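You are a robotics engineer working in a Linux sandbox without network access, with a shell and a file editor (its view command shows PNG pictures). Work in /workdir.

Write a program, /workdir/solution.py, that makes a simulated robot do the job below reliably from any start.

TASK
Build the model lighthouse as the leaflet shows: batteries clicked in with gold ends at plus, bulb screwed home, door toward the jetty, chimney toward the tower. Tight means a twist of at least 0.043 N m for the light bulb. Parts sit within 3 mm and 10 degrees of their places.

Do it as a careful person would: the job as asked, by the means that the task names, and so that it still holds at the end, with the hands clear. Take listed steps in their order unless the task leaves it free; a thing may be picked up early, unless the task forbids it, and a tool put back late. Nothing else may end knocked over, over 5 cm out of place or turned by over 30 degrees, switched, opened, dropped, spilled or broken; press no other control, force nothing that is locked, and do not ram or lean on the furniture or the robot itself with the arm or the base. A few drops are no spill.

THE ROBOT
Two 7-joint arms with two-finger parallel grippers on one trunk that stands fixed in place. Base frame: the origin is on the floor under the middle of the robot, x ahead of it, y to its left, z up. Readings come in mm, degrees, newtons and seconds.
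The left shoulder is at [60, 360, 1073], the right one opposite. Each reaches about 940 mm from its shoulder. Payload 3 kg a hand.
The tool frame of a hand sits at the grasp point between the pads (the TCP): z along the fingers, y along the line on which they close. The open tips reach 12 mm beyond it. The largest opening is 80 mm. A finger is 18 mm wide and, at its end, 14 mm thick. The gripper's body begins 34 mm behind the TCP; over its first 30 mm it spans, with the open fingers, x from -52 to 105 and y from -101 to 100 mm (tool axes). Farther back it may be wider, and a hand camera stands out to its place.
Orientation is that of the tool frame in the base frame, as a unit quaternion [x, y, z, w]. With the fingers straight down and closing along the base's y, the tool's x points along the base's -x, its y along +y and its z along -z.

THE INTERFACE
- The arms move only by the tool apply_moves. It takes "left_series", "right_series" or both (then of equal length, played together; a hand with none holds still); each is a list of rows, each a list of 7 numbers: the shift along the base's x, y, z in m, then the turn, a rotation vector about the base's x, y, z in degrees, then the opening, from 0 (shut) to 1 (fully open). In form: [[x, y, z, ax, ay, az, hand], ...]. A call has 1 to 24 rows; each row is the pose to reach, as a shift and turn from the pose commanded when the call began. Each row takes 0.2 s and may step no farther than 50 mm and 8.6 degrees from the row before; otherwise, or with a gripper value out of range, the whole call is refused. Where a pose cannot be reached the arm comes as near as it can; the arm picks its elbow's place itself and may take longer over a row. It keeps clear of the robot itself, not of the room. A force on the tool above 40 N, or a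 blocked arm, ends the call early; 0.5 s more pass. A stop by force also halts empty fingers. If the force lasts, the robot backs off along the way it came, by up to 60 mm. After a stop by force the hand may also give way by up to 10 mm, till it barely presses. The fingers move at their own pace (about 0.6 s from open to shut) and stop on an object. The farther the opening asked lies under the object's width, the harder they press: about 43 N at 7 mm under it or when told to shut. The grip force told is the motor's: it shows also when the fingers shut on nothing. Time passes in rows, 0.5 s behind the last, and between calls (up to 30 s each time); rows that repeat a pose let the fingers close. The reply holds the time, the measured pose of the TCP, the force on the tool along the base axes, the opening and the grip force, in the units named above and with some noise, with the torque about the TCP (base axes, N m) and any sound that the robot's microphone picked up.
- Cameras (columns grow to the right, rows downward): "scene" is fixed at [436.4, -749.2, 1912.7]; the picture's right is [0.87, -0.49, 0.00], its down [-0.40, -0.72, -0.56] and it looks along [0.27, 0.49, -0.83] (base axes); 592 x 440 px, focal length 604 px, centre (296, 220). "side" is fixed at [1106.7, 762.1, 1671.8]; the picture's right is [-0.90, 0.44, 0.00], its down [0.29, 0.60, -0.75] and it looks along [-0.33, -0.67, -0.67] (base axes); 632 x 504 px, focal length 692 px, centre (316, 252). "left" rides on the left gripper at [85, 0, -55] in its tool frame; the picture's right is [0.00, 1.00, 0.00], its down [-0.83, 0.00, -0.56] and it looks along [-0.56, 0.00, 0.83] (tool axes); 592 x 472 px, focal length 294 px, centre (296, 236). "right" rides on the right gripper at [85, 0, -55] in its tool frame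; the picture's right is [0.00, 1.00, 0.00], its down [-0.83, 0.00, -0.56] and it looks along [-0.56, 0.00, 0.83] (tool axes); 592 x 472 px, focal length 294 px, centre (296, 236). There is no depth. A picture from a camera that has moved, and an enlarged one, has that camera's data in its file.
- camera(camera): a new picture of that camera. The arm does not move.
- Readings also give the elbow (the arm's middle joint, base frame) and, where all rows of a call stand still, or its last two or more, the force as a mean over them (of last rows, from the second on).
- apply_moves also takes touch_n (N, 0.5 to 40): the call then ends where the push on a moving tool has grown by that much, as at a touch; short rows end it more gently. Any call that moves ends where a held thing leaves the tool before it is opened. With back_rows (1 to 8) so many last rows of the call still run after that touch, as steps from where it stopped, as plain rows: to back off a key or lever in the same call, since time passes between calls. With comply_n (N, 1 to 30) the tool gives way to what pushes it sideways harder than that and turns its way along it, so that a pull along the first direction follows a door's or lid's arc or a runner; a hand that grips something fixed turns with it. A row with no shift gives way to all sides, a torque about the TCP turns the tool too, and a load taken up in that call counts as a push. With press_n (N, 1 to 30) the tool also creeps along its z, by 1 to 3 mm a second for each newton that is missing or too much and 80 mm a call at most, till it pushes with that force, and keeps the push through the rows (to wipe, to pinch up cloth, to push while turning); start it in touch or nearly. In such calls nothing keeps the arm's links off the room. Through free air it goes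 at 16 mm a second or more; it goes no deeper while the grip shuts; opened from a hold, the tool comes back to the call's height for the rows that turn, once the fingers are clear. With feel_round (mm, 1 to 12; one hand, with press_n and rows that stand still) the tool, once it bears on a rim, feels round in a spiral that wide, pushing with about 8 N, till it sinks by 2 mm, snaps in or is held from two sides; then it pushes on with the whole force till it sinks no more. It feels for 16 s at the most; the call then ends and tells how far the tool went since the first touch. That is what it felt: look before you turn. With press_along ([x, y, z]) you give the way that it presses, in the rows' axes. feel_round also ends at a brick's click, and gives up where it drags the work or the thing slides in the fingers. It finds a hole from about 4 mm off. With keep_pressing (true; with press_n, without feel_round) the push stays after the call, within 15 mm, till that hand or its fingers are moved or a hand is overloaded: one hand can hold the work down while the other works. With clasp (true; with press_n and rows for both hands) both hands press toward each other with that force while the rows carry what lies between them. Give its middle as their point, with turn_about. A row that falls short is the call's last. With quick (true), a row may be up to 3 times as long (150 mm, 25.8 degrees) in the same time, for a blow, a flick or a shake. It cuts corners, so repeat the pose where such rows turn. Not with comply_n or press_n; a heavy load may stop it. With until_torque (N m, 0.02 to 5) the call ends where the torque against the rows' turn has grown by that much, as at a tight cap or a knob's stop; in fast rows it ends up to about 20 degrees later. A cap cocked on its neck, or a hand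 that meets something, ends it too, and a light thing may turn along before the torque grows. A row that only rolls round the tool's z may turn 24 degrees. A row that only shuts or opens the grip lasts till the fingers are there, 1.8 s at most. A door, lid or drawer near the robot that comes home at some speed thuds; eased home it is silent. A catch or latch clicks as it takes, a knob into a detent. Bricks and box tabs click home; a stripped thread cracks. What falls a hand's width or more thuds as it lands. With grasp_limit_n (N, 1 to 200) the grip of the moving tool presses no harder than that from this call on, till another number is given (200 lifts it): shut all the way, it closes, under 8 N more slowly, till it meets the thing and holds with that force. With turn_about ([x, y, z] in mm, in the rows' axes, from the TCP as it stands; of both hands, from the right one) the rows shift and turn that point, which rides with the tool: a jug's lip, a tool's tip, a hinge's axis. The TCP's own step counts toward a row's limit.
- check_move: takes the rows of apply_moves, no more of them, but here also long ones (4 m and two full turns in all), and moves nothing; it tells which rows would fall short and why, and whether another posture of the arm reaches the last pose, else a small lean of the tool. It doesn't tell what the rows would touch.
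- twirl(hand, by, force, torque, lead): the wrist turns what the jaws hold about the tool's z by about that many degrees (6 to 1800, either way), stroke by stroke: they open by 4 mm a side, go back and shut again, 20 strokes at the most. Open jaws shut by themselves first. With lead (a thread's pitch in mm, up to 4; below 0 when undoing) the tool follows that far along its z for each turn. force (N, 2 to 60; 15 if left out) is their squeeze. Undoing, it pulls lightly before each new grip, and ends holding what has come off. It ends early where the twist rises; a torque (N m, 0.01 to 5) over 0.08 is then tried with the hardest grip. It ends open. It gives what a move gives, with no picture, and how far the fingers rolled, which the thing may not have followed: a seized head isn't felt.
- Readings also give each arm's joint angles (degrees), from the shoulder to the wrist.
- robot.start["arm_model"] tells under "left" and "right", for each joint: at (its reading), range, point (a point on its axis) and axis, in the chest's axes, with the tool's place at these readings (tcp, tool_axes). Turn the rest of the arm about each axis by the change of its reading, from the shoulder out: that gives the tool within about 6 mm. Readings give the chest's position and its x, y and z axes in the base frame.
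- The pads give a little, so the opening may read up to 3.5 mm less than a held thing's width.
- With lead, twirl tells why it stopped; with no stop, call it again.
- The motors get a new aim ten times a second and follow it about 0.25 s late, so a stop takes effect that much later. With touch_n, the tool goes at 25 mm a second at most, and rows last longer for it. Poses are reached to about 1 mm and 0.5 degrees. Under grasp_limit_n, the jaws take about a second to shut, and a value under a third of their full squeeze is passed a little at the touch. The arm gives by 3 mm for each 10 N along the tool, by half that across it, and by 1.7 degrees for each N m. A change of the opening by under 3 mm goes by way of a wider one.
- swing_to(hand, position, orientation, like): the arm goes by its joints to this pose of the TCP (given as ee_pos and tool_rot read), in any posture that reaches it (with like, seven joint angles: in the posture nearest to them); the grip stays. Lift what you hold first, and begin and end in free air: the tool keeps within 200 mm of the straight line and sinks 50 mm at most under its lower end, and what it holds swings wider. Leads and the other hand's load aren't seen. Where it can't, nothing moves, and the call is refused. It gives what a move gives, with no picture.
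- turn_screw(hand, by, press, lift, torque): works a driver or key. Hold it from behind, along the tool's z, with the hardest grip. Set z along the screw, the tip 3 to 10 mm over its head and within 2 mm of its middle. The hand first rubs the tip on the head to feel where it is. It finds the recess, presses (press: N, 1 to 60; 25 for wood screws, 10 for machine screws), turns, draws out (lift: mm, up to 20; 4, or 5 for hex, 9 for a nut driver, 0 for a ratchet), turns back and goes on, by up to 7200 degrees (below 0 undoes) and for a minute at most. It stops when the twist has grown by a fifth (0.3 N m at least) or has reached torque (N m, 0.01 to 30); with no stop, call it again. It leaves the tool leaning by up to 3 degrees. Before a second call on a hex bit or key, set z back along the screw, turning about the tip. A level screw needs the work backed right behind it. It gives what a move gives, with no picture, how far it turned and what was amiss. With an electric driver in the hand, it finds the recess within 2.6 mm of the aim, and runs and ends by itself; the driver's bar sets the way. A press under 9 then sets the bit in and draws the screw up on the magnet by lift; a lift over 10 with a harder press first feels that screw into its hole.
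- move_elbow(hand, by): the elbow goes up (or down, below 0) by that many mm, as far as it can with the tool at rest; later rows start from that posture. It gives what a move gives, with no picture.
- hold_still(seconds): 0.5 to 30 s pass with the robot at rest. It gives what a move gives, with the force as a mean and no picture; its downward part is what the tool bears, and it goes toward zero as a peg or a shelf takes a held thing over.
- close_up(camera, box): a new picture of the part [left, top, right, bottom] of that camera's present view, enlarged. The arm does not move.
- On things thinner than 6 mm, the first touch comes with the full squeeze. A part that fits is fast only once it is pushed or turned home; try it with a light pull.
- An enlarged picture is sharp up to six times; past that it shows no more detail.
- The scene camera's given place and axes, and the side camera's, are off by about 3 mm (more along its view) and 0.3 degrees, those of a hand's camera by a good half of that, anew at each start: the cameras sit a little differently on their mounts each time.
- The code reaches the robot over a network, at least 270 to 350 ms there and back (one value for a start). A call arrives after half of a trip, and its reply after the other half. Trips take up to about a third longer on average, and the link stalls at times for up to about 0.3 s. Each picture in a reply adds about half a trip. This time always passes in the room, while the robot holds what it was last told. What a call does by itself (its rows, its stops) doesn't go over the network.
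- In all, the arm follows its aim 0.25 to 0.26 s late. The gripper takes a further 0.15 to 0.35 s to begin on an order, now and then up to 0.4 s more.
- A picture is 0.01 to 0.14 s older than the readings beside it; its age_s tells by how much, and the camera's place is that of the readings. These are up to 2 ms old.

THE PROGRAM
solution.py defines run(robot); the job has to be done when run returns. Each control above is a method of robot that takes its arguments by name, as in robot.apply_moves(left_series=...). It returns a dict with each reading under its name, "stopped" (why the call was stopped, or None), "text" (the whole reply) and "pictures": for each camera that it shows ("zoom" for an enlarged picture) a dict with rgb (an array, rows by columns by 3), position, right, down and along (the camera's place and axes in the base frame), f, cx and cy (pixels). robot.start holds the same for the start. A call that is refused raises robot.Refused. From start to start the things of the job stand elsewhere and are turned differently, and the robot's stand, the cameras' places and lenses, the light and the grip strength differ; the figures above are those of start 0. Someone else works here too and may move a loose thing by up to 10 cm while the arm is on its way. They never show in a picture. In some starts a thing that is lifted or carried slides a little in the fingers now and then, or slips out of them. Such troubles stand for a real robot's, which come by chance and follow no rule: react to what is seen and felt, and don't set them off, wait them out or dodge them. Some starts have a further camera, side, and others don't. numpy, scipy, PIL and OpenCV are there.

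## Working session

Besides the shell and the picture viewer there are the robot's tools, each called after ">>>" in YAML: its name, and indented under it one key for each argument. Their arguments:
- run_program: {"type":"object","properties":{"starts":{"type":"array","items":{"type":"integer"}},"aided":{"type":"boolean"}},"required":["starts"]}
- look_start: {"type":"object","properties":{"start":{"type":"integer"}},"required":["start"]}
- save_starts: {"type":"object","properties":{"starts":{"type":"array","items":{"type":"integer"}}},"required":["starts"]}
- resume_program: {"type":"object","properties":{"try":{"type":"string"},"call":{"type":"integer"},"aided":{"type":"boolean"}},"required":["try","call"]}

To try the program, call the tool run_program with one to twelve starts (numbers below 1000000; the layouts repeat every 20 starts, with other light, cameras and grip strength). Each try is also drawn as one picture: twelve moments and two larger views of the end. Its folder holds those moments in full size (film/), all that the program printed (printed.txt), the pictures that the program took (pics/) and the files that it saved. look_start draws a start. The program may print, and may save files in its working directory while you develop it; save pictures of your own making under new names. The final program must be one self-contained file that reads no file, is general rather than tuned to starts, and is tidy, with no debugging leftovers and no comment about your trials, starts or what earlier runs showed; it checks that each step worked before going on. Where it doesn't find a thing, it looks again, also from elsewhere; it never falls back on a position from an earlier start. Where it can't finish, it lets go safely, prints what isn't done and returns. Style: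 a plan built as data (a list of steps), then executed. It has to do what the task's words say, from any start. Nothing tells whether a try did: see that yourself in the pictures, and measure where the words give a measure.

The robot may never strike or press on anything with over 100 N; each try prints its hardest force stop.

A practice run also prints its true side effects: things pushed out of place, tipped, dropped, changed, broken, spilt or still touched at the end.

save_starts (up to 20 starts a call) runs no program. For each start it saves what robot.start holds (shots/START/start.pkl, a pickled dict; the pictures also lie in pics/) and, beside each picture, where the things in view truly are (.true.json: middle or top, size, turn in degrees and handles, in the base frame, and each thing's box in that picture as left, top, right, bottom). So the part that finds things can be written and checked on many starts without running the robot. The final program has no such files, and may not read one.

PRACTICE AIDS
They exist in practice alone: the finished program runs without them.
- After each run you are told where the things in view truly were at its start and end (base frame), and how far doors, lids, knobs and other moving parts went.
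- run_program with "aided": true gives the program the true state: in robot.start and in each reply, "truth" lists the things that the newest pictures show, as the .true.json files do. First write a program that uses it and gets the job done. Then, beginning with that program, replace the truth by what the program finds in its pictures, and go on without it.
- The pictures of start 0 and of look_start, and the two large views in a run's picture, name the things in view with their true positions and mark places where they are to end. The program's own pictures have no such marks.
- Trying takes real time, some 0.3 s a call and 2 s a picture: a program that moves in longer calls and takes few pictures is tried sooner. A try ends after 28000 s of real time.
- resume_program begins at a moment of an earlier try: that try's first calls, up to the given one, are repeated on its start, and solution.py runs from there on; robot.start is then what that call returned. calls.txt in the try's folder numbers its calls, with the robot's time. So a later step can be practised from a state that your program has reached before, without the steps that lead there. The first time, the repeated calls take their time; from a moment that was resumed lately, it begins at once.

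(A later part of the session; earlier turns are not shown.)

```bash
cd /workdir; cat src/1_geometry.py src/2_*.py
```

```text
"""Builds the model lighthouse of the leaflet.

The parts are found in the hand cameras' pictures by fitting edge models of them. PLAN lists
the leaflet's steps; for each, a grasp is planned, the part is fetched and set in its seat,
and the result is checked. Lengths are in mm, angles in degrees, poses are 4x4 matrices.
"""
import itertools
from collections import Counter
from contextlib import suppress
from copy import copy
from dataclasses import dataclass, field, replace
from functools import cache, partial

import cv2
import numpy as np
from numpy.linalg import inv, norm
from scipy.ndimage import maximum_filter1d
from scipy.sparse.csgraph import dijkstra
from scipy.spatial import ConvexHull, KDTree
from scipy.spatial.transform import Rotation

UP = np.array([0.0, 0.0, 1.0])
EDGE_SPACING = 1.5      # of the points along the edges of a shape


class Trouble(Exception):
    """Something did not go as meant; the message says what was seen or felt."""


# ---------------------------------------------------------------- geometry

def frame(at=(0, 0, 0), turn=(0, 0, 0)):
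    """The pose at a point, turned by a rotation vector."""
    pose = np.eye(4)
    pose[:3, :3] = Rotation.from_rotvec(turn, degrees=True).as_matrix()
    pose[:3, 3] = at
    return pose


def spin(angle):
    return frame(turn=(0, 0, angle))


@cache
def spins(count):
    return np.array([spin(360 * k / count) for k in range(count)])


def raised(pose, height):
    return frame((0, 0, height)) @ pose


def apply(pose, points):
    return np.asarray(points) @ pose[:3, :3].T + pose[:3, 3]


def lowest(poses, points):
    """For each of the poses, the height of the lowest of the points given in its frame."""
    return (poses[..., 2, :3] @ np.transpose(points)).min(-1) + poses[..., 2, 3]


def turn_between(start, end):
    return Rotation.from_matrix(end[:3, :3] @ start[:3, :3].T).as_rotvec(degrees=True)


def tilt_of(pose):
    return np.degrees(np.arccos(np.clip(pose[2, 2], -1, 1)))


def unit(vectors):
    return vectors / (norm(vectors, axis=-1, keepdims=True) + 1e-9)


def dot(a, b):
    return (a * b).sum(-1)


def heading(vector):
    return np.degrees(np.arctan2(vector[1], vector[0]))


def wrap(angle):
    return (angle + 180) % 360 - 180


def rect(length, width, z, x=0, y=0):
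    corners = ((-1, -1), (1, -1), (1, 1), (-1, 1))
    return [(x + i * length / 2, y + j * width / 2, z) for i, j in corners]


def ring(diameter, z, x=0, y=0, sides=32):
    angles = np.arange(sides) * 2 * np.pi / sides
    return [(x + diameter / 2 * np.cos(a), y + diameter / 2 * np.sin(a), z) for a in angles]


def block(length, width, bottom, top, x=0, y=0):
    return rect(length, width, bottom, x, y) + rect(length, width, top, x, y)


def lathe(*profile, x=0, y=0, sides=32):
    """A round solid through rings given as (diameter, height)."""
    return [point for diameter, z in profile for point in ring(diameter, z, x, y, sides)]


class Shape:
    """Convex solids, and outlines marked on them as (corners, normal of the face)."""

    def __init__(self, solids, marks=(), see_through=False):
        self.faces, edges = [], []
        for corners in map(np.array, solids):
            hull = ConvexHull(corners)
            if not see_through:
                self.faces.append(np.unique(hull.equations.round(5), axis=0))
            for i, (triangle, neighbours) in enumerate(zip(hull.simplices, hull.neighbors)):
                for k, j in enumerate(neighbours):
                    n, m = hull.equations[[i, j], :3]
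                    if i < j and n @ m < 0.9999:
                        edges.append((*corners[np.delete(triangle, k)], n, m, n @ m < 0.68))
        for outline, normal in marks:
            path = np.array(outline + outline[:len(outline) > 2], float)
            edges += [(a, b, normal, normal, True) for a, b in zip(path, path[1:])]
        samples = []
        for a, b, n, m, sharp in edges:
            count = max(1, round(norm(b - a) / EDGE_SPACING))
            samples += [np.r_[a + (b - a) * (i + 0.5) / count, (b - a) / norm(b - a), n, m, sharp]
                        for i in range(count)]
        self.samples = np.array(samples)
        points = self.samples[:, :3]
        self.cloud = points[np.unique((points / 4).round(), axis=0, return_index=True)[1]]
        self.low, self.high = points.min(0), points.max(0)
        self.middle = (self.low + self.high) / 2
        self.radius = norm(points - self.middle, axis=1).max()

    def hides(self, eye, points):
        """Which of the points lie behind or within the solids, seen from the eye."""
        hidden = np.zeros(len(points), bool)
        for faces in self.faces:
            at_point = points @ faces[:, :3].T + faces[:, 3] + 0.05
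            at_eye = faces[:, :3] @ eye + faces[:, 3] + 0.05
            with np.errstate(divide="ignore", invalid="ignore"):
                crossing = at_point / (at_point - at_eye)
            enters = np.where(at_point > 0, np.where(at_eye > 0, 2, crossing), 0).max(1)
            leaves = np.where((at_eye > 0) & (at_point <= 0), crossing, 1).min(1)
            hidden |= enters < leaves
        return hidden

    def edges(self, eye):
        """Points on the edges and silhouettes visible from the eye, and their directions."""
        rows = self.samples
        to_eye = eye - rows[:, :3]
        one, other = (to_eye * rows[:, 6:9]).sum(1) > 0, (to_eye * rows[:, 9:12]).sum(1) > 0
        rows = rows[(one != other) | (one & other & (rows[:, 12] > 0))]
        rows = rows[~self.hides(eye, rows[:, :3])]
        return rows[:, :3], rows[:, 3:6]


# ---------------------------------------------------------------- the kit

# Ranges of hue (degrees), saturation, and brightness against the picture's median.
COLOURS = {
    "red": ((-15, 12), (0.55, 1), (0.1, 9)),
    "gold": ((30, 55), (0.6, 1), (0.3, 9)),
    "wood": ((20, 55), (0.15, 0.7), (0.25, 9)),
    "green": ((110, 172), (0.3, 1), (0.05, 9)),
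    "blue": ((195, 250), (0.28, 1), (0.05, 9)),
    "white": ((-15, 345), (0, 0.3), (0.55, 9)),
    "grey": ((-15, 345), (0, 0.3), (0.2, 9)),
    "black": ((-15, 345), (0, 1), (0, 0.55)),
}

UPRIGHT, OVERTURNED, ON_ITS_SIDE = (0, 0, 0), (0, 180, 0), (0, 90, 0)


@dataclass(frozen=True)
class Grip:
    """A way to hold an upright part, in the part's frame."""
    width: float
    low: float          # height of the fingers' lowest corner
    across: float = 90  # direction in which the fingers close
    aside: float = 0    # shift from the part's middle in that direction
    gap: float = 16     # how much wider the fingers come down
    lean: float = 33    # how far the hand may lean
    cost: float = 0
    risk: float = 0     # the further cost of relying on it all the way to the seat

    def fits(self, opening):
        return max(self.width - 4.5, 1.5) < opening < self.width + 1.5


@dataclass(frozen=True, eq=False)
class Kind:
    """A kind of part. Its frame sits in the middle of its underside."""
    name: str
    shape: Shape
    paint: list                 # (colour, points on its surface)
    grips: list = ()
    lies: tuple = (UPRIGHT,)    # the turns in which it can lie on the bare board
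    symmetry: int = 0           # in how many turns about z it looks the same; 0 if it is round
    squeeze: float = 30         # in N
    stand: Shape = None         # what it lies in when it is laid out
    berths: tuple = ()          # where along that stand's x it can be laid down

    def ready(self):
        """Its pose over the board when it is laid out."""
        return frame((0, 0, -self.stand.low[2] if self.stand else 0))

    def lying(self, turn):
        """Its pose when, turned like that, it touches a level surface around the origin."""
        x, y, _ = apply(turn, self.shape.middle)
        return frame((-x, -y, -apply(turn, self.shape.cloud)[:, 2].min())) @ turn

    def attitudes(self):
        return [self.lying(frame(turn=turn)) for turn in self.lies]

    def alike(self, pose):
        """In how many turns about the vertical it looks as in that pose; 0 for all."""
        return self.symmetry if abs(pose[2, 2]) > 0.99 else 1

    def turns(self, pose):
        """The poses that can't be told from that one."""
        return pose @ spins(self.symmetry or 36)

    def colours_from(self, eye):
        """The painted points that are in plain sight from an eye given in the part's frame."""
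        eyes = eye + 0.08 * norm(eye) * np.array([(1, 0, 0), (-1, 0, 0), (0, 1, 0), (0, -1, 0)])
        for colour, points in self.paint:
            points = np.array(points, float)
            hidden = np.any([self.shape.hides(e, points + 3 * (e - points) / norm(e))
                             for e in eyes], axis=0)
            if not hidden.all():
                yield colour, points[~hidden]


def dots(diameter, z, x=0, y=0):
    return ring(diameter, z, x, y, sides=8)


def along_x(points, height):
    """Lays what was turned about z along x, with its axis at that height."""
    return [(z, x, y + height) for x, y, z in points]


def drum(name, size, colour):
    top = size - 4.8
    shape = Shape([lathe((size, 0), (top, 24))], [(ring(15.2, 24), UP), (ring(15.2, 0), -UP)])
    paint = [(colour, dots(top - 7, 24) + dots(23, 24) + dots(size - 2.4, 12) + dots(30, 0))]
    return Kind(name, shape, paint, [Grip(size - 2.5, 11)], (UPRIGHT, (0, 95.7, 0), OVERTURNED))


def cross(x, y, z):
    arm = [(4.5, 1.2, 0), (1.2, 1.2, 0), (1.2, 4.5, 0)]
    return [tuple(p) for k in range(4) for p in apply(frame((x, y, z), (0, 0, 90 * k)), arm)]


def wall_mark(left, right, bottom, top):
    corners = ((left, bottom), (right, bottom), (right, top), (left, top))
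    return [(x, -28, z) for x, z in corners], (0, -1, 0)


POST, HOLDER, BAYS = (-52, 20), (42, 20), (8, 32)
ROCK_TOP = [(75.5, -16), (-9.5, -25.6), (-68, -19.9), (-85.5, 1.3), (-87, 33), (-68, 57),
            (16.8, 60.9), (81.4, 53.6), (85.3, 10)]

ISLAND = Kind(
    "island",
    Shape([block(183.7, 135.9, 0, 9.3),
           [(x * k, (y - 19.6) * j + 19.6, z) for x, y in ROCK_TOP
            for k, j, z in ((1, 1, 24), (1.031, 1.049, 9))],
           block(60, 45, 24, 27.3, *HOLDER),
           *([(HOLDER[0] + end * x, y, z) for y in (-2, 42)
              for x, z in ((26, 27.3), (30, 27.3), (30, 39), (28, 39))] for end in (-1, 1)),
           *(block(8, 3, 27.3, 34.3, HOLDER[0], y + side) for y in BAYS for side in (-8.8, 8.8)),
           *(lathe((5, 9), (5, 16), (2, 20), x=x, y=-49, sides=12) for x in (10, 60)),
           lathe((14, 24), (14, 151.5), (12, 154), x=POST[0], y=POST[1])],
          [(ring(10.6, 154, *POST), UP),
           *((cross(HOLDER[0] + 18, y, 27.3), UP) for y in BAYS),
           *((rect(9, 2.4, 27.3, HOLDER[0] - 18, y), UP) for y in BAYS)]),
    [("blue", [(x, y, 9) for x in (-80, -45, -10, 35, 80) for y in (-58, -40)]),
     ("grey", rect(50, 40, 24, -30, 18) + rect(20, 60, 24, -10, 18))],
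    symmetry=1)

BATTERY = Kind(
    "battery",
    Shape([along_x(lathe((13.2, -24.6), (14.2, -24), (14.2, 23.5), (13.2, 24.1)), 7.1),
           along_x(lathe((5, 22), (5, 25.2), sides=12), 7.1)],
          [(along_x(ring(14.2, 9, sides=24) * 2, 7.1)[k:k + 2],
            along_x(ring(2, 0, sides=24), 0)[k]) for k in range(24)]),
    [("blue", rect(20, 7, 13.3, -7) + rect(7, 7, 13.3, -7)), ("gold", rect(6, 6, 13.6, 16.5))],
    [Grip(14.2, 1.5, gap=14, lean=15), Grip(14.2, 3.8, gap=14, lean=8, cost=7, risk=20),
     Grip(49.8, 4.5, across=0, aside=0.3, gap=14, risk=np.inf)],
    symmetry=1, stand=Shape([block(30, 19, -0.4, 2.4)]), berths=(-29, 29))

JETTY = Kind(
    "jetty",
    Shape([block(74, 24, 0, 13)]),
    [("wood", block(55, 14, 0, 13) + block(18, 14, 0, 13))],
    [Grip(74, 3, across=0), Grip(24, 3, cost=3)], (UPRIGHT, (90, 0, 0), OVERTURNED), symmetry=2)

COTTAGE = Kind(
    "cottage",
    Shape([block(70, 4.2, 0, 32, y=-25.9), block(70, 4.2, 0, 32, y=25.9),
           block(4, 56, 0, 32, x=-33), block(4, 56, 0, 32, x=33)],
          [wall_mark(14, 26, 1, 24), wall_mark(-9, 3, 15.5, 24), wall_mark(-27, -15, 15.5, 24)]),
    [("white", block(66, 52, 0, 32) + block(22, 52, 0, 32) + block(66, 18, 0, 32)),
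     ("green", [(x, -28, z) for x in (18, 22) for z in (9, 12, 15)]),
     ("grey", [(x, 28, z) for x in (-18, -22) for z in (9, 12, 15)])],
    [Grip(56, 14), Grip(70, 14, across=0, cost=3),
     *(Grip(4.2, 19, across, aside, cost=5, risk=10)
       for across, aside in ((90, 25.9), (90, -25.9), (0, 33), (0, -33)))],
    (UPRIGHT, ON_ITS_SIDE, (0, -90, 0), (90, 0, 0), (-90, 0, 0), OVERTURNED),
    symmetry=1, squeeze=20)

ROOF = Kind(
    "roof",
    Shape([block(76, 58, 6, 15) + rect(60, 16.5, 30),
           block(5, 5, 30, 37.5, x=-18) + rect(2, 2, 40, x=-18)]),
    [("red", rect(68, 48, 18.6) + rect(20, 48, 18.6) + rect(8, 6, 30, 18)),
     ("wood", rect(1.5, 1.5, 40, -18))],
    [Grip(58, 7.5), Grip(76, 7.5, across=0, cost=5)], symmetry=1)

CHIMNEY = Kind(
    "chimney",
    Shape([block(14, 14, 0, 20), lathe((8, 20), (7, 26), sides=20)]),
    [("black", rect(2.5, 2.5, 26) + dots(7.5, 23)),
     ("wood", rect(10.5, 10.5, 20) + ring(14, 10, sides=4))],
    [Grip(14, 9)], (UPRIGHT, ON_ITS_SIDE), symmetry=4, squeeze=20)

DRUMS = [drum(name, 58 - 4.8 * k, ("red", "white")[k % 2]) for k, name in enumerate(
    ("widest drum", "wide drum", "middling drum", "narrow drum", "narrowest drum"))]

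GALLERY = Kind(
    "gallery",
    Shape([lathe((54, 0), (54, 15))], [(ring(44, 15), UP), (ring(15.2, 0), -UP)]),
    [("black", dots(49, 15) + dots(36, 15) + dots(54, 7) + dots(40, 0))],
    [Grip(54, 3), Grip(6, 8.5, aside=23.7, gap=12, cost=3, risk=np.inf)],
    (UPRIGHT, ON_ITS_SIDE, OVERTURNED))

BULB = Kind(
    "bulb",
    Shape([lathe((13, 9.5), (17.8, 12), (17.9, 23.6), (14.4, 27.7), (7.5, 30.5), sides=24),
           lathe((4, 0), (9.4, 1.6), (9.4, 10), sides=16)]),
    [("white", dots(10, 29.5) + dots(17.9, 20))],
    [Grip(18, 15, lean=0)], (UPRIGHT, ON_ITS_SIDE, (0, 70, 0)), squeeze=10,
    stand=Shape([lathe((34, -3), (34, 9))]), berths=(0,))

LANTERN = Kind(
    "lantern",
    Shape([lathe((38, 0), (38, 34))],
          [(ring(32, 34), UP), (ring(32, 0), UP), (ring(38, 0), UP)], see_through=True),
    [], [Grip(38, 15)], (UPRIGHT, ON_ITS_SIDE), squeeze=10)

DOME = Kind(
    "dome",
    Shape([lathe((43.6, 7.7), (43.6, 16.4), (6.1, 30.2)),
           lathe((6.1, 30.2), (8.1, 33.2), (3.8, 37), sides=16), lathe((28, 0), (31, 7.7))]),
    [("green", dots(32, 20.7) + dots(43.6, 12) + dots(37, 7.7)), ("gold", rect(2, 2, 37))],
    [Grip(43.6, 6.5)], (UPRIGHT, (0, 134, 0), ON_ITS_SIDE), squeeze=20)

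# In the order of the search: the faint ones last, when the others' places are ruled out.
KINDS = [DOME, *DRUMS, GALLERY, ROOF, BATTERY, BULB, CHIMNEY, COTTAGE, JETTY, LANTERN]
```

```bash
cd /workdir; cat src/3_*.py src/4_*.py
```

```text
# ---------------------------------------------------------------- sight

FINGERTIPS_SLOPE = 0.27     # how far under a hand camera's axis the fingers come into sight

# How far from a shape's edges those of the picture are looked for, in each round of a fit.
NEAR, FAR = (2, 1.4, 1, 0.6, 0.4), (6, 4, 3, 2, 1, 0.6, 0.4)


def thinned(rows, count):
    return rows[np.linspace(0, len(rows) - 1, count).astype(int)]


class View:
    """A picture and the pose of its camera. Screens are (shape, pose) that may hide things."""

    def __init__(self, picture, pose, screens=()):
        self.pose, self.screens = pose, list(screens)
        self.f, self.centre = picture["f"], np.array([picture["cx"], picture["cy"]]) - 0.5
        self.image = cv2.GaussianBlur(picture["rgb"].astype(np.float32), (0, 0), 0.8)
        self.size = np.array(self.image.shape[1::-1])
        hue, saturation, value = cv2.split(cv2.cvtColor(self.image, cv2.COLOR_RGB2HSV))
        self.tones = (hue + 15) % 360 - 15, saturation, value / np.quantile(value, 0.6)

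    def pixels(self, seen):
        """Where points given in the camera's frame appear."""
        return self.centre + self.f * seen[..., :2] / np.maximum(seen[..., 2:], 1)

    def inside(self, pixels, margin=3):
        return ((pixels > margin) & (pixels < self.size - 1 - margin)).all(-1)

    def sample(self, image, pixels):
        return cv2.remap(image, pixels.astype(np.float32), None, cv2.INTER_LINEAR)

    def index(self, pixels):
        whole = np.clip(pixels + 0.5, 0, self.size - 1).astype(int)
        return whole[..., 1], whole[..., 0]

    def mask(self, colour):
        within = [(low <= tone) & (tone <= high)
                  for tone, (low, high) in zip(self.tones, COLOURS[colour])]
        return np.all(within, axis=0).astype(np.float32)

    def shows(self, seen):
        """Which points, given in the camera's frame, are in the picture and not screened."""
        shown = self.inside(self.pixels(seen))
        for shape, pose in self.screens:
            into = inv(pose) @ self.pose
            shown[shown] = ~shape.hides(into[:3, 3], apply(into, seen[shown]))
        return shown

    def normals(self, seen, directions):
        along = self.pixels(seen + 0.01 * directions) - self.pixels(seen)
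        return along[:, ::-1] * [-1, 1] / (norm(along, axis=1, keepdims=True) + 1e-9)

    def outline(self, shape, place):
        """The visible edge points of a shape placed in the camera's frame, pixels and normals."""
        points, directions = shape.edges(inv(place)[:3, 3])
        shown = self.shows(apply(place, points))
        if shown.sum() < 12:
            raise Trouble("the thing is out of the camera's sight")
        points, seen = points[shown], apply(place, points[shown])
        cells = (self.pixels(seen) * seen[:, 2].mean() / self.f / EDGE_SPACING).round()
        once = np.sort(np.unique(cells, axis=0, return_index=True)[1])
        directions = directions[shown][once] @ place[:3, :3].T
        return points[once], self.pixels(seen[once]), self.normals(seen[once], directions)

    def likely(self, shape, place, spread, count=6):
        """Sets of numbers, about within spread of zero, with which place puts a shape on edges."""
        middle = place(0 * spread)
        points, pixels, normals = (thinned(rows, 120) for rows in self.outline(shape, middle))
        slopes = np.array([self.pixels(apply(place(0.1 * e), points)) - pixels
                           for e in np.eye(len(spread))]) / 0.1
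        tries = 0.8 * spread * np.random.default_rng(0).normal(size=(5000, len(spread)))
        moved = (pixels + np.tensordot(tries, slopes, 1)).astype(np.float32)
        slack = 1.2 * self.f / apply(middle, shape.middle)[2]
        scores = self.support(self.edge_strength(slack), moved, normals)
        found = []
        for _ in range(count):
            top = scores.argmax()
            found.append(tries[top])
            scores[norm(moved[:, ::10] - moved[top, ::10], axis=2).max(1) < 1.5 * slack] = -1
        return found

    def match(self, shape, place, reach):
        """Pairs the edges of a shape, placed in the camera's frame, with edges in the picture.

        Gives the shape's points, the pixels found, the normals there, weights and mm per pixel.
        """
        points, pixels, normals = self.outline(shape, place)
        scale = apply(place, points)[:, 2] / self.f
        span = int(max(3, reach / np.median(scale))) + 1
        steps = np.arange(-span, span + 1)
        across = pixels[:, None] + steps[:, None] * normals[:, None]
        sideways = 1.5 * normals[:, None, ::-1] * [1, -1]
        profile = sum(self.sample(self.image, across + k * sideways) for k in (-1, 0, 1)) / 3
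        slope = norm(profile[:, 2:] - profile[:, :-2], axis=2)
        contrast = slope / (profile[:, 1:-1].mean(2) + 40)
        peaks = (slope[:, 1:-1] >= slope[:, 2:]) & (slope[:, 1:-1] > slope[:, :-2])
        merit = np.sqrt(contrast[:, 1:-1]) * peaks * np.exp(-(steps[2:-2] / span) ** 2)
        row, best = np.arange(len(points)), merit.argmax(1) + 1
        a, b, c = (slope[row, best + k] for k in (-1, 0, 1))
        offset = steps[best + 1] + np.clip((a - c) / np.minimum(a - 2 * b + c, -1e-6), -1, 1) / 2
        weights = np.clip(contrast[row, best] / 0.2, 0, 1) * (merit.max(1) > 0)
        return points, pixels + offset[:, None] * normals, normals, weights, scale

    def colouring(self, kind, pose):
        """How well the picture has the colours of a part in that pose, from 0 to 1."""
        place, merit = inv(self.pose) @ pose, 1
        for colour, points in kind.colours_from(inv(place)[:3, 3]):
            seen = apply(place, points)
            pixels = self.pixels(seen[self.shows(seen)])
            if len(pixels):
                merit *= 0.4 + 0.6 * self.mask(colour)[self.index(pixels)].mean()
        return merit

    def exposure(self, shape, pose):
        """The share of a shape's outline that is in sight."""
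        place = inv(self.pose) @ pose
        return self.shows(apply(place, shape.edges(inv(place)[:3, 3])[0])).mean()

    def spot(self, kind, attitude, vacant, count):
        """A part's likeliest poses, scored: the attitude, spun and shifted to vacant places."""
        step, into = 2 + kind.shape.radius // 40, inv(self.pose)
        offsets = np.arange(-400, 400, step)
        grid = np.array(np.meshgrid(offsets, offsets, 0)).reshape(3, -1).T
        grid[:, :2] += self.pose[:2, 3]
        seen = apply(into, grid + apply(attitude, kind.shape.middle))
        shown = self.inside(self.pixels(seen)) & (seen[:, 1] < FINGERTIPS_SLOPE * seen[:, 2])
        grid, seen = grid[shown], seen[shown]
        grid = grid[vacant(grid)] if vacant else grid
        if not len(grid):
            return []
        origins = apply(into, grid).astype(np.float32)
        typical = np.median(origins, axis=0)
        strength = self.edge_strength(step * self.f / np.median(seen[:, 2]))
        above = apply(inv(attitude), 1e4 * UP)
        masks = [(self.mask(colour), apply(attitude, points))
                 for colour, points in kind.colours_from(above)]
        points, directions = (thinned(rows, 70) for rows in kind.shape.edges(above))
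        points, directions = apply(attitude, points), directions @ attitude[:3, :3].T
        alike = kind.alike(attitude)
        turns = int(1.3 * kind.shape.radius / alike) + 2 if alike else 1
        best, best_yaw = np.zeros(len(grid)), np.zeros(len(grid))
        for yaw in np.arange(turns) * 360 / turns / max(alike, 1):
            turn = (into @ spin(yaw))[:3, :3].T
            alive, score = np.arange(len(grid)), np.ones(len(grid))
            for mask, painted in masks:
                share = mask[self.index(self.pixels(origins[alive, None] + painted @ turn))].mean(1)
                alive, score = alive[share > 0.45], (score * np.sqrt(share))[share > 0.45]
            outlines = self.pixels(origins[alive, None] + points @ turn)
            score *= self.support(strength, outlines,
                                  self.normals(typical + points @ turn, directions @ turn))
            better = score > best[alive]
            best[alive[better]], best_yaw[alive[better]] = score[better], yaw
        found = []
        while len(found) < count and best.max() > 0.2:
            top = best.argmax()
            pose = frame(grid[top], (0, 0, best_yaw[top])) @ attitude
            if self.exposure(kind.shape, pose) > 0.4:
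                found.append((best[top], pose))
            best[norm(grid - grid[top], axis=1) < 25] = 0
        return found

    def edge_strength(self, slack):
        """For eight directions of its normal, how clear an edge lies within slack pixels."""
        image = np.log(cv2.GaussianBlur(self.image, (0, 0), slack / 5) + 40)
        dx, dy = (cv2.Scharr(image, -1, *order) / 16 for order in ((1, 0), (0, 1)))
        slopes = [norm(np.cos(a) * dx + np.sin(a) * dy, axis=2) for a in np.arange(8) * np.pi / 8]
        window = np.ones((2 * int(slack / 2) + 1,) * 2)
        maps = np.array([cv2.dilate(np.maximum(slopes[k] - slopes[k - 4], 0), window)
                         for k in range(8)])
        maps = maps / (maps + 0.1)
        return maps - 0.5 * maps.mean(0)

    def support(self, strength, outlines, normals):
        """How well the picture's edges bear out each of the outlines."""
        directions = (heading(normals.T) / 22.5).round().astype(int) % 8
        return strength[(directions, *self.index(outlines))].mean(1)


def fit(sights, spread, start, reaches=NEAR):
    """The numbers that best lay shapes on their pictures, and the share of edges that agree.

    A sight is (view, shape, place); place turns the numbers into the shape's pose in the
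    camera's frame. The numbers are expected to lie within spread of zero.
    """
    numbers, prior = start, 1 / np.square(spread)
    for reach in reaches:
        matches = []
        for view, shape, place in sights:
            with suppress(Trouble):
                matches.append((view, place, view.match(shape, place(numbers), reach)))
        if not matches:
            return start, 0

        def misses(x):
            return np.concatenate([
                ((view.pixels(apply(place(x), points)) - found) * normals).sum(1) * scale
                for view, place, (points, found, normals, _, scale) in matches])

        trust = np.concatenate([match[3] for _, _, match in matches])
        miss, change = misses(numbers), 0 * numbers
        slopes = np.array([misses(numbers + 0.01 * e) - miss for e in np.eye(len(spread))]).T / 0.01
        for tolerance in (1, 0.6, 0.4, 0.3, 0.3):
            weights = trust / (1 + ((miss + slopes @ change) / (tolerance * reach)) ** 2) ** 2
            change = -np.linalg.solve(slopes.T @ (slopes * weights[:, None]) + np.diag(prior),
                                      slopes.T @ (weights * miss) + prior * numbers)
        numbers = numbers + change
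    return numbers, np.mean(np.sqrt(trust) * (abs(miss + slopes @ change) < 0.35))


def best_fit(fits):
    return max(fits, key=lambda result: result[1])


def locate(view, shape, guess, spread, axes=np.eye(4)):
    """Refines a pose by shifts and turns along those axes. Gives it and the edges' agreement."""
    pivot = axes.copy()
    pivot[:3, 3] = apply(guess, shape.middle)
    before, after = inv(view.pose) @ pivot, inv(pivot) @ guess
    spread = np.maximum(spread, 1e-3)

    def place(x):
        return before @ frame(x[:3], x[3:]) @ after

    starts = [0 * spread]
    with suppress(Trouble):
        starts += view.likely(shape, place, spread)
    numbers, agreement = best_fit(fit([(view, shape, place)], spread, start) for start in starts)
    return view.pose @ place(numbers), agreement


# ---------------------------------------------------------------- the arms

FINGERS_DOWN = np.diag([-1.0, 1.0, -1.0, 1.0])
WIDEST = 80
VIEWING_DISTANCE = 190
UPPER_ARM, FOREARM, WRIST_OFFSET, FLANGE, LONGEST_STRETCH = 327, 393, 88, 207, 708
FOREARM_DROOP = np.radians(12)      # of the forearm's axis under the line from elbow to wrist
POSTURE_AT_REST = [0, -25, 0, 146, 0, 58, -100]

# The hand in the tool frame: a finger as (thickness, from z, to z), the rest as boxes.
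FINGER = [(15, 3, 12), (17.5, -8, 3), (27, -34, -8)]
FINGER_SHAPE = Shape([block(18, thick, *span, y=thick / 2) for thick, *span in FINGER])
HAND = [((-32, -101, -100), (32, 101, -34)), ((-52, -16, -70), (-30, 16, -34)),
        ((32, -22, -85), (110, 22, -40)), ((-60, -60, -270), (60, 60, -100))]
HAND_CORNERS = np.array([corner for box in HAND for corner in itertools.product(*zip(*box))])


def tool_pose(at, yaw, roll=0, tilt=0):
    """Fingers down, then swung toward the camera's side by tilt and turned by yaw."""
    return frame(at) @ spin(yaw) @ frame(turn=(roll, tilt, 0)) @ FINGERS_DOWN


def path_through(stances, stride):
    """Tool poses from the first stance (left out) through the others, at most a stride apart."""
    poses = []
    for a, b in zip(stances, stances[1:]):
        count = int(max(norm((b - a)[:3]) / stride, norm((b - a)[3:]) / 7.5)) + 1
        poses += [tool_pose(s[:3], *s[3:]) for s in np.linspace(a, b, count + 1)[1:]]
    return poses


def fingertips(opening):
    return rect(18, opening + 30, 12)


def hand_boxes(narrowest, widest):
    """The room that the hand takes while its opening goes from one width to the other."""
    fingers = [np.sort([(-9, side * narrowest / 2, top), (9, side * (widest / 2 + thick), tip)], 0)
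               for thick, top, tip in FINGER for side in (-1, 1)]
    return np.array(HAND + fingers, float)


def headroom(pose, boxes, cloud, margin):
    """How far above the pose the boxes, coming straight down, get within margin of the cloud."""
    reach = abs(boxes[:, 1] - boxes[:, 0] + 2 * margin) @ abs(pose[:3, :3]).T / 2
    middles = apply(pose, boxes.mean(1))
    low, high = (middles - reach).min(0), (middles + reach).max(0) + 1000 * UP
    cloud = cloud[((low < cloud) & (cloud < high)).all(1)]
    up = np.where(abs(pose[2, :3]) < 1e-6, 1e-6, pose[2, :3])
    points = apply(inv(pose), cloud)[:, None]
    one, other = (points - boxes[:, 0] + margin) / up, (points - boxes[:, 1] - margin) / up
    enters, leaves = np.minimum(one, other).max(2), np.maximum(one, other).min(2)
    return leaves[enters < leaves].max(initial=-np.inf)


def camera_turn(picture):
    axes = np.array([picture[axis] for axis in ("right", "down", "along")]).T
    return frame(turn=Rotation.from_matrix(axes).as_rotvec(degrees=True))


class Arm:
    """One arm with its gripper and camera."""

    def __init__(self, robot, side):
        self.robot, self.side, self.sign = robot, side, 1 if side == "left" else -1
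        start, picture = robot.start, robot.start["pictures"][side]
        self.shoulder = np.add(start["chest position"], start["arm_model"][side]["point"][1])
        self.rest = tool_pose(self.shoulder + (390, 90 * self.sign, -20), -90 * self.sign)
        self.opening = WIDEST
        self.note(start)
        self.lens = inv(self.pose) @ frame(picture["position"]) @ camera_turn(picture)
        self.mounting = inv(camera_turn(picture)) @ frame(-self.pose[:3, 3]) @ self.pose
        self.whole_view = View(picture, self.pose @ self.lens)

    def note(self, reply):
        turn = Rotation.from_quat(reply[f"{self.side}_tool_rot"]).as_rotvec(degrees=True)
        self.pose = frame(reply[f"{self.side}_ee_pos"], turn)
        self.width = reply[f"{self.side}_gripper_width"]
        self.twist = abs(reply[f"{self.side}_joint angles"][2])
        self.reply = reply

    @property
    def eye(self):
        return (self.pose @ self.lens)[:3, 3]

    @property
    def resting(self):
        return norm(self.pose[:3, 3] - self.rest[:3, 3]) < 10

    def stance(self, pose):
        """Poses as x, y, z, yaw, roll and tilt; the yaw is unwound into the wrist's range."""
        x, y, z, at = (pose @ FINGERS_DOWN).T[:, :3]
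        middle = heading((at.T - self.shoulder).T) - 45 * self.sign
        yaw = middle + wrap(heading((x[0] + y[1], x[1] - y[0])) - middle)
        scale = np.degrees(1) / np.sinc(np.arccos(np.clip(z[2], -0.99, 1)) / np.pi)
        return np.array([*at, yaw, scale * y[2], -scale * x[2]]).T

    def strain(self, poses):
        """How awkward the poses are for the arm, elbow up; infinite where it can't take them."""
        x, along = poses[:, :3, 0], poses[:, :3, 2]
        wrist = flange = poses[:, :3, 3] - FLANGE * along - self.shoulder
        for _ in range(3):
            stretch, out = norm(wrist, axis=1, keepdims=True), unit(wrist * (1, 1, 0))
            cosine = (stretch ** 2 + FOREARM ** 2 - UPPER_ARM ** 2) / (2 * FOREARM * stretch)
            pitch = np.arccos(cosine.clip(-1, 1)) - np.arcsin(unit(wrist)[:, 2:]) + FOREARM_DROOP
            forearm, level = np.cos(pitch) * out - np.sin(pitch) * UP, np.cross(UP, out)
            hinge = unit(np.cross(forearm, along) + 0.35 * level)
            offset = unit(np.cross(along, hinge))
            wrist = flange - WRIST_OFFSET * offset
        stretch, wound = norm(wrist, axis=1), heading([dot(-x, offset), dot(-x, hinge)])
        wound = abs(wrap(wound + 45 * self.sign))
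        return np.where((stretch > LONGEST_STRETCH) | (wound > 152) | (dot(hinge, level) < 0.1),
                        np.inf, np.maximum(stretch - 670, 0) / 12 + (wound / 150) ** 4)

    def facing(self, target, yaw, lean):
        """The pose that points the hand at a target, leaning away from the shoulder."""
        pose = (spin(heading(target - self.shoulder)) @ frame(turn=(0, -lean, 0))
                @ spin(self.sign * yaw) @ FINGERS_DOWN)
        return frame(target - VIEWING_DISTANCE * pose[:3, 2]) @ pose

    def play(self, poses, **options):
        """Runs through the poses. Tells whether a touch ended the move."""
        start = self.pose
        for first in range(0, len(poses), 22):
            batch = poses[first:first + 22]
            rows = [[*(pose[:3, 3] - start[:3, 3]) / 1000, *turn_between(start, pose),
                     self.opening / WIDEST] for pose in batch]
            self.note(self.robot.apply_moves(**{f"{self.side}_series": rows}, **options))
            stopped, start = self.reply["stopped"], batch[-1]
            if stopped and "touch_n" in options and "changed by" in stopped:
                return True
            if stopped:
                raise Trouble(f"the {self.side} arm stopped: {stopped}")
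        return False

    def go(self, *waypoints, stride=40, **options):
        """Moves along straight lines and comes to rest. Tells whether a touch ended the move."""
        poses = path_through(self.stance(np.array([self.pose, *waypoints])), stride)
        return self.play(poses + 2 * poses[-1:], **options)

    def lift(self, height, stride=10):
        self.go(raised(self.pose, height), stride=stride)

    def settle(self, goal, tolerance=0.4):
        """Moves to a pose nearby and corrects what the arm misses it by."""
        if norm((goal - self.pose)[:2, 3]) > 45:
            raise Trouble(f"the {self.side} arm hasn't got near its aim")
        for _ in range(6):
            self.go(goal, stride=15)
            miss = self.pose[:3, 3] - goal[:3, 3]
            if norm(miss[:2]) < tolerance and norm(turn_between(self.pose, goal)) < 1:
                return
        if norm(miss) > 3:
            raise Trouble(f"the {self.side} arm stays {norm(miss):.0f} mm short of its aim")

    def untwist(self):
        """Takes out the twist that the upper arm gathers on its ways. The hand must be at rest."""
        with suppress(self.robot.Refused):
            self.note(self.robot.swing_to(
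                hand=self.side, position=self.rest[:3, 3].tolist(), like=POSTURE_AT_REST,
                orientation=Rotation.from_matrix(self.rest[:3, :3]).as_quat().tolist()))

    def set_opening(self, opening, **options):
        self.opening = min(opening, WIDEST)
        self.play([self.pose] * 2, **options)

    def holds(self, grip):
        """Whether the shut fingers still have the thing between them."""
        self.note(self.robot.hold_still(seconds=1))
        return grip.fits(self.width)

    def twirl(self, **options):
        """Turns what the fingers hold. Tells whether it got tight."""
        self.note(self.robot.twirl(hand=self.side, **options))
        self.opening = self.width
        return "torque" in (self.reply["stopped"] or "")

    def view(self, around=None, radius=0, screens=()):
        """A new picture of the hand's camera: whole, or enlarged around a point."""
        if around is None:
            picture = self.robot.camera(camera=self.side)["pictures"][self.side]
        else:
            whole, seen = self.whole_view, apply(inv(self.pose @ self.lens), around)
            half = max(whole.f * radius / max(seen[2], 1), 40) * np.array([1.25, 1])
            box = np.clip(whole.pixels(seen) + [-half, half], 0, whole.size).round().astype(int)
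            if (box[1] - box[0]).min() < 40:
                raise Trouble("the place is out of the camera's sight")
            picture = self.robot.close_up(camera=self.side, box=box.ravel().tolist())
            picture = picture["pictures"]["zoom"]
        self.pose = frame(self.pose[:3, 3]) @ camera_turn(picture) @ self.mounting
        fingers = [(FINGER_SHAPE, self.pose @ spin(side) @ frame((0, self.width / 2, 0)))
                   for side in (0, 180)]
        return View(picture, self.pose @ self.lens, [*fingers, *screens])
```

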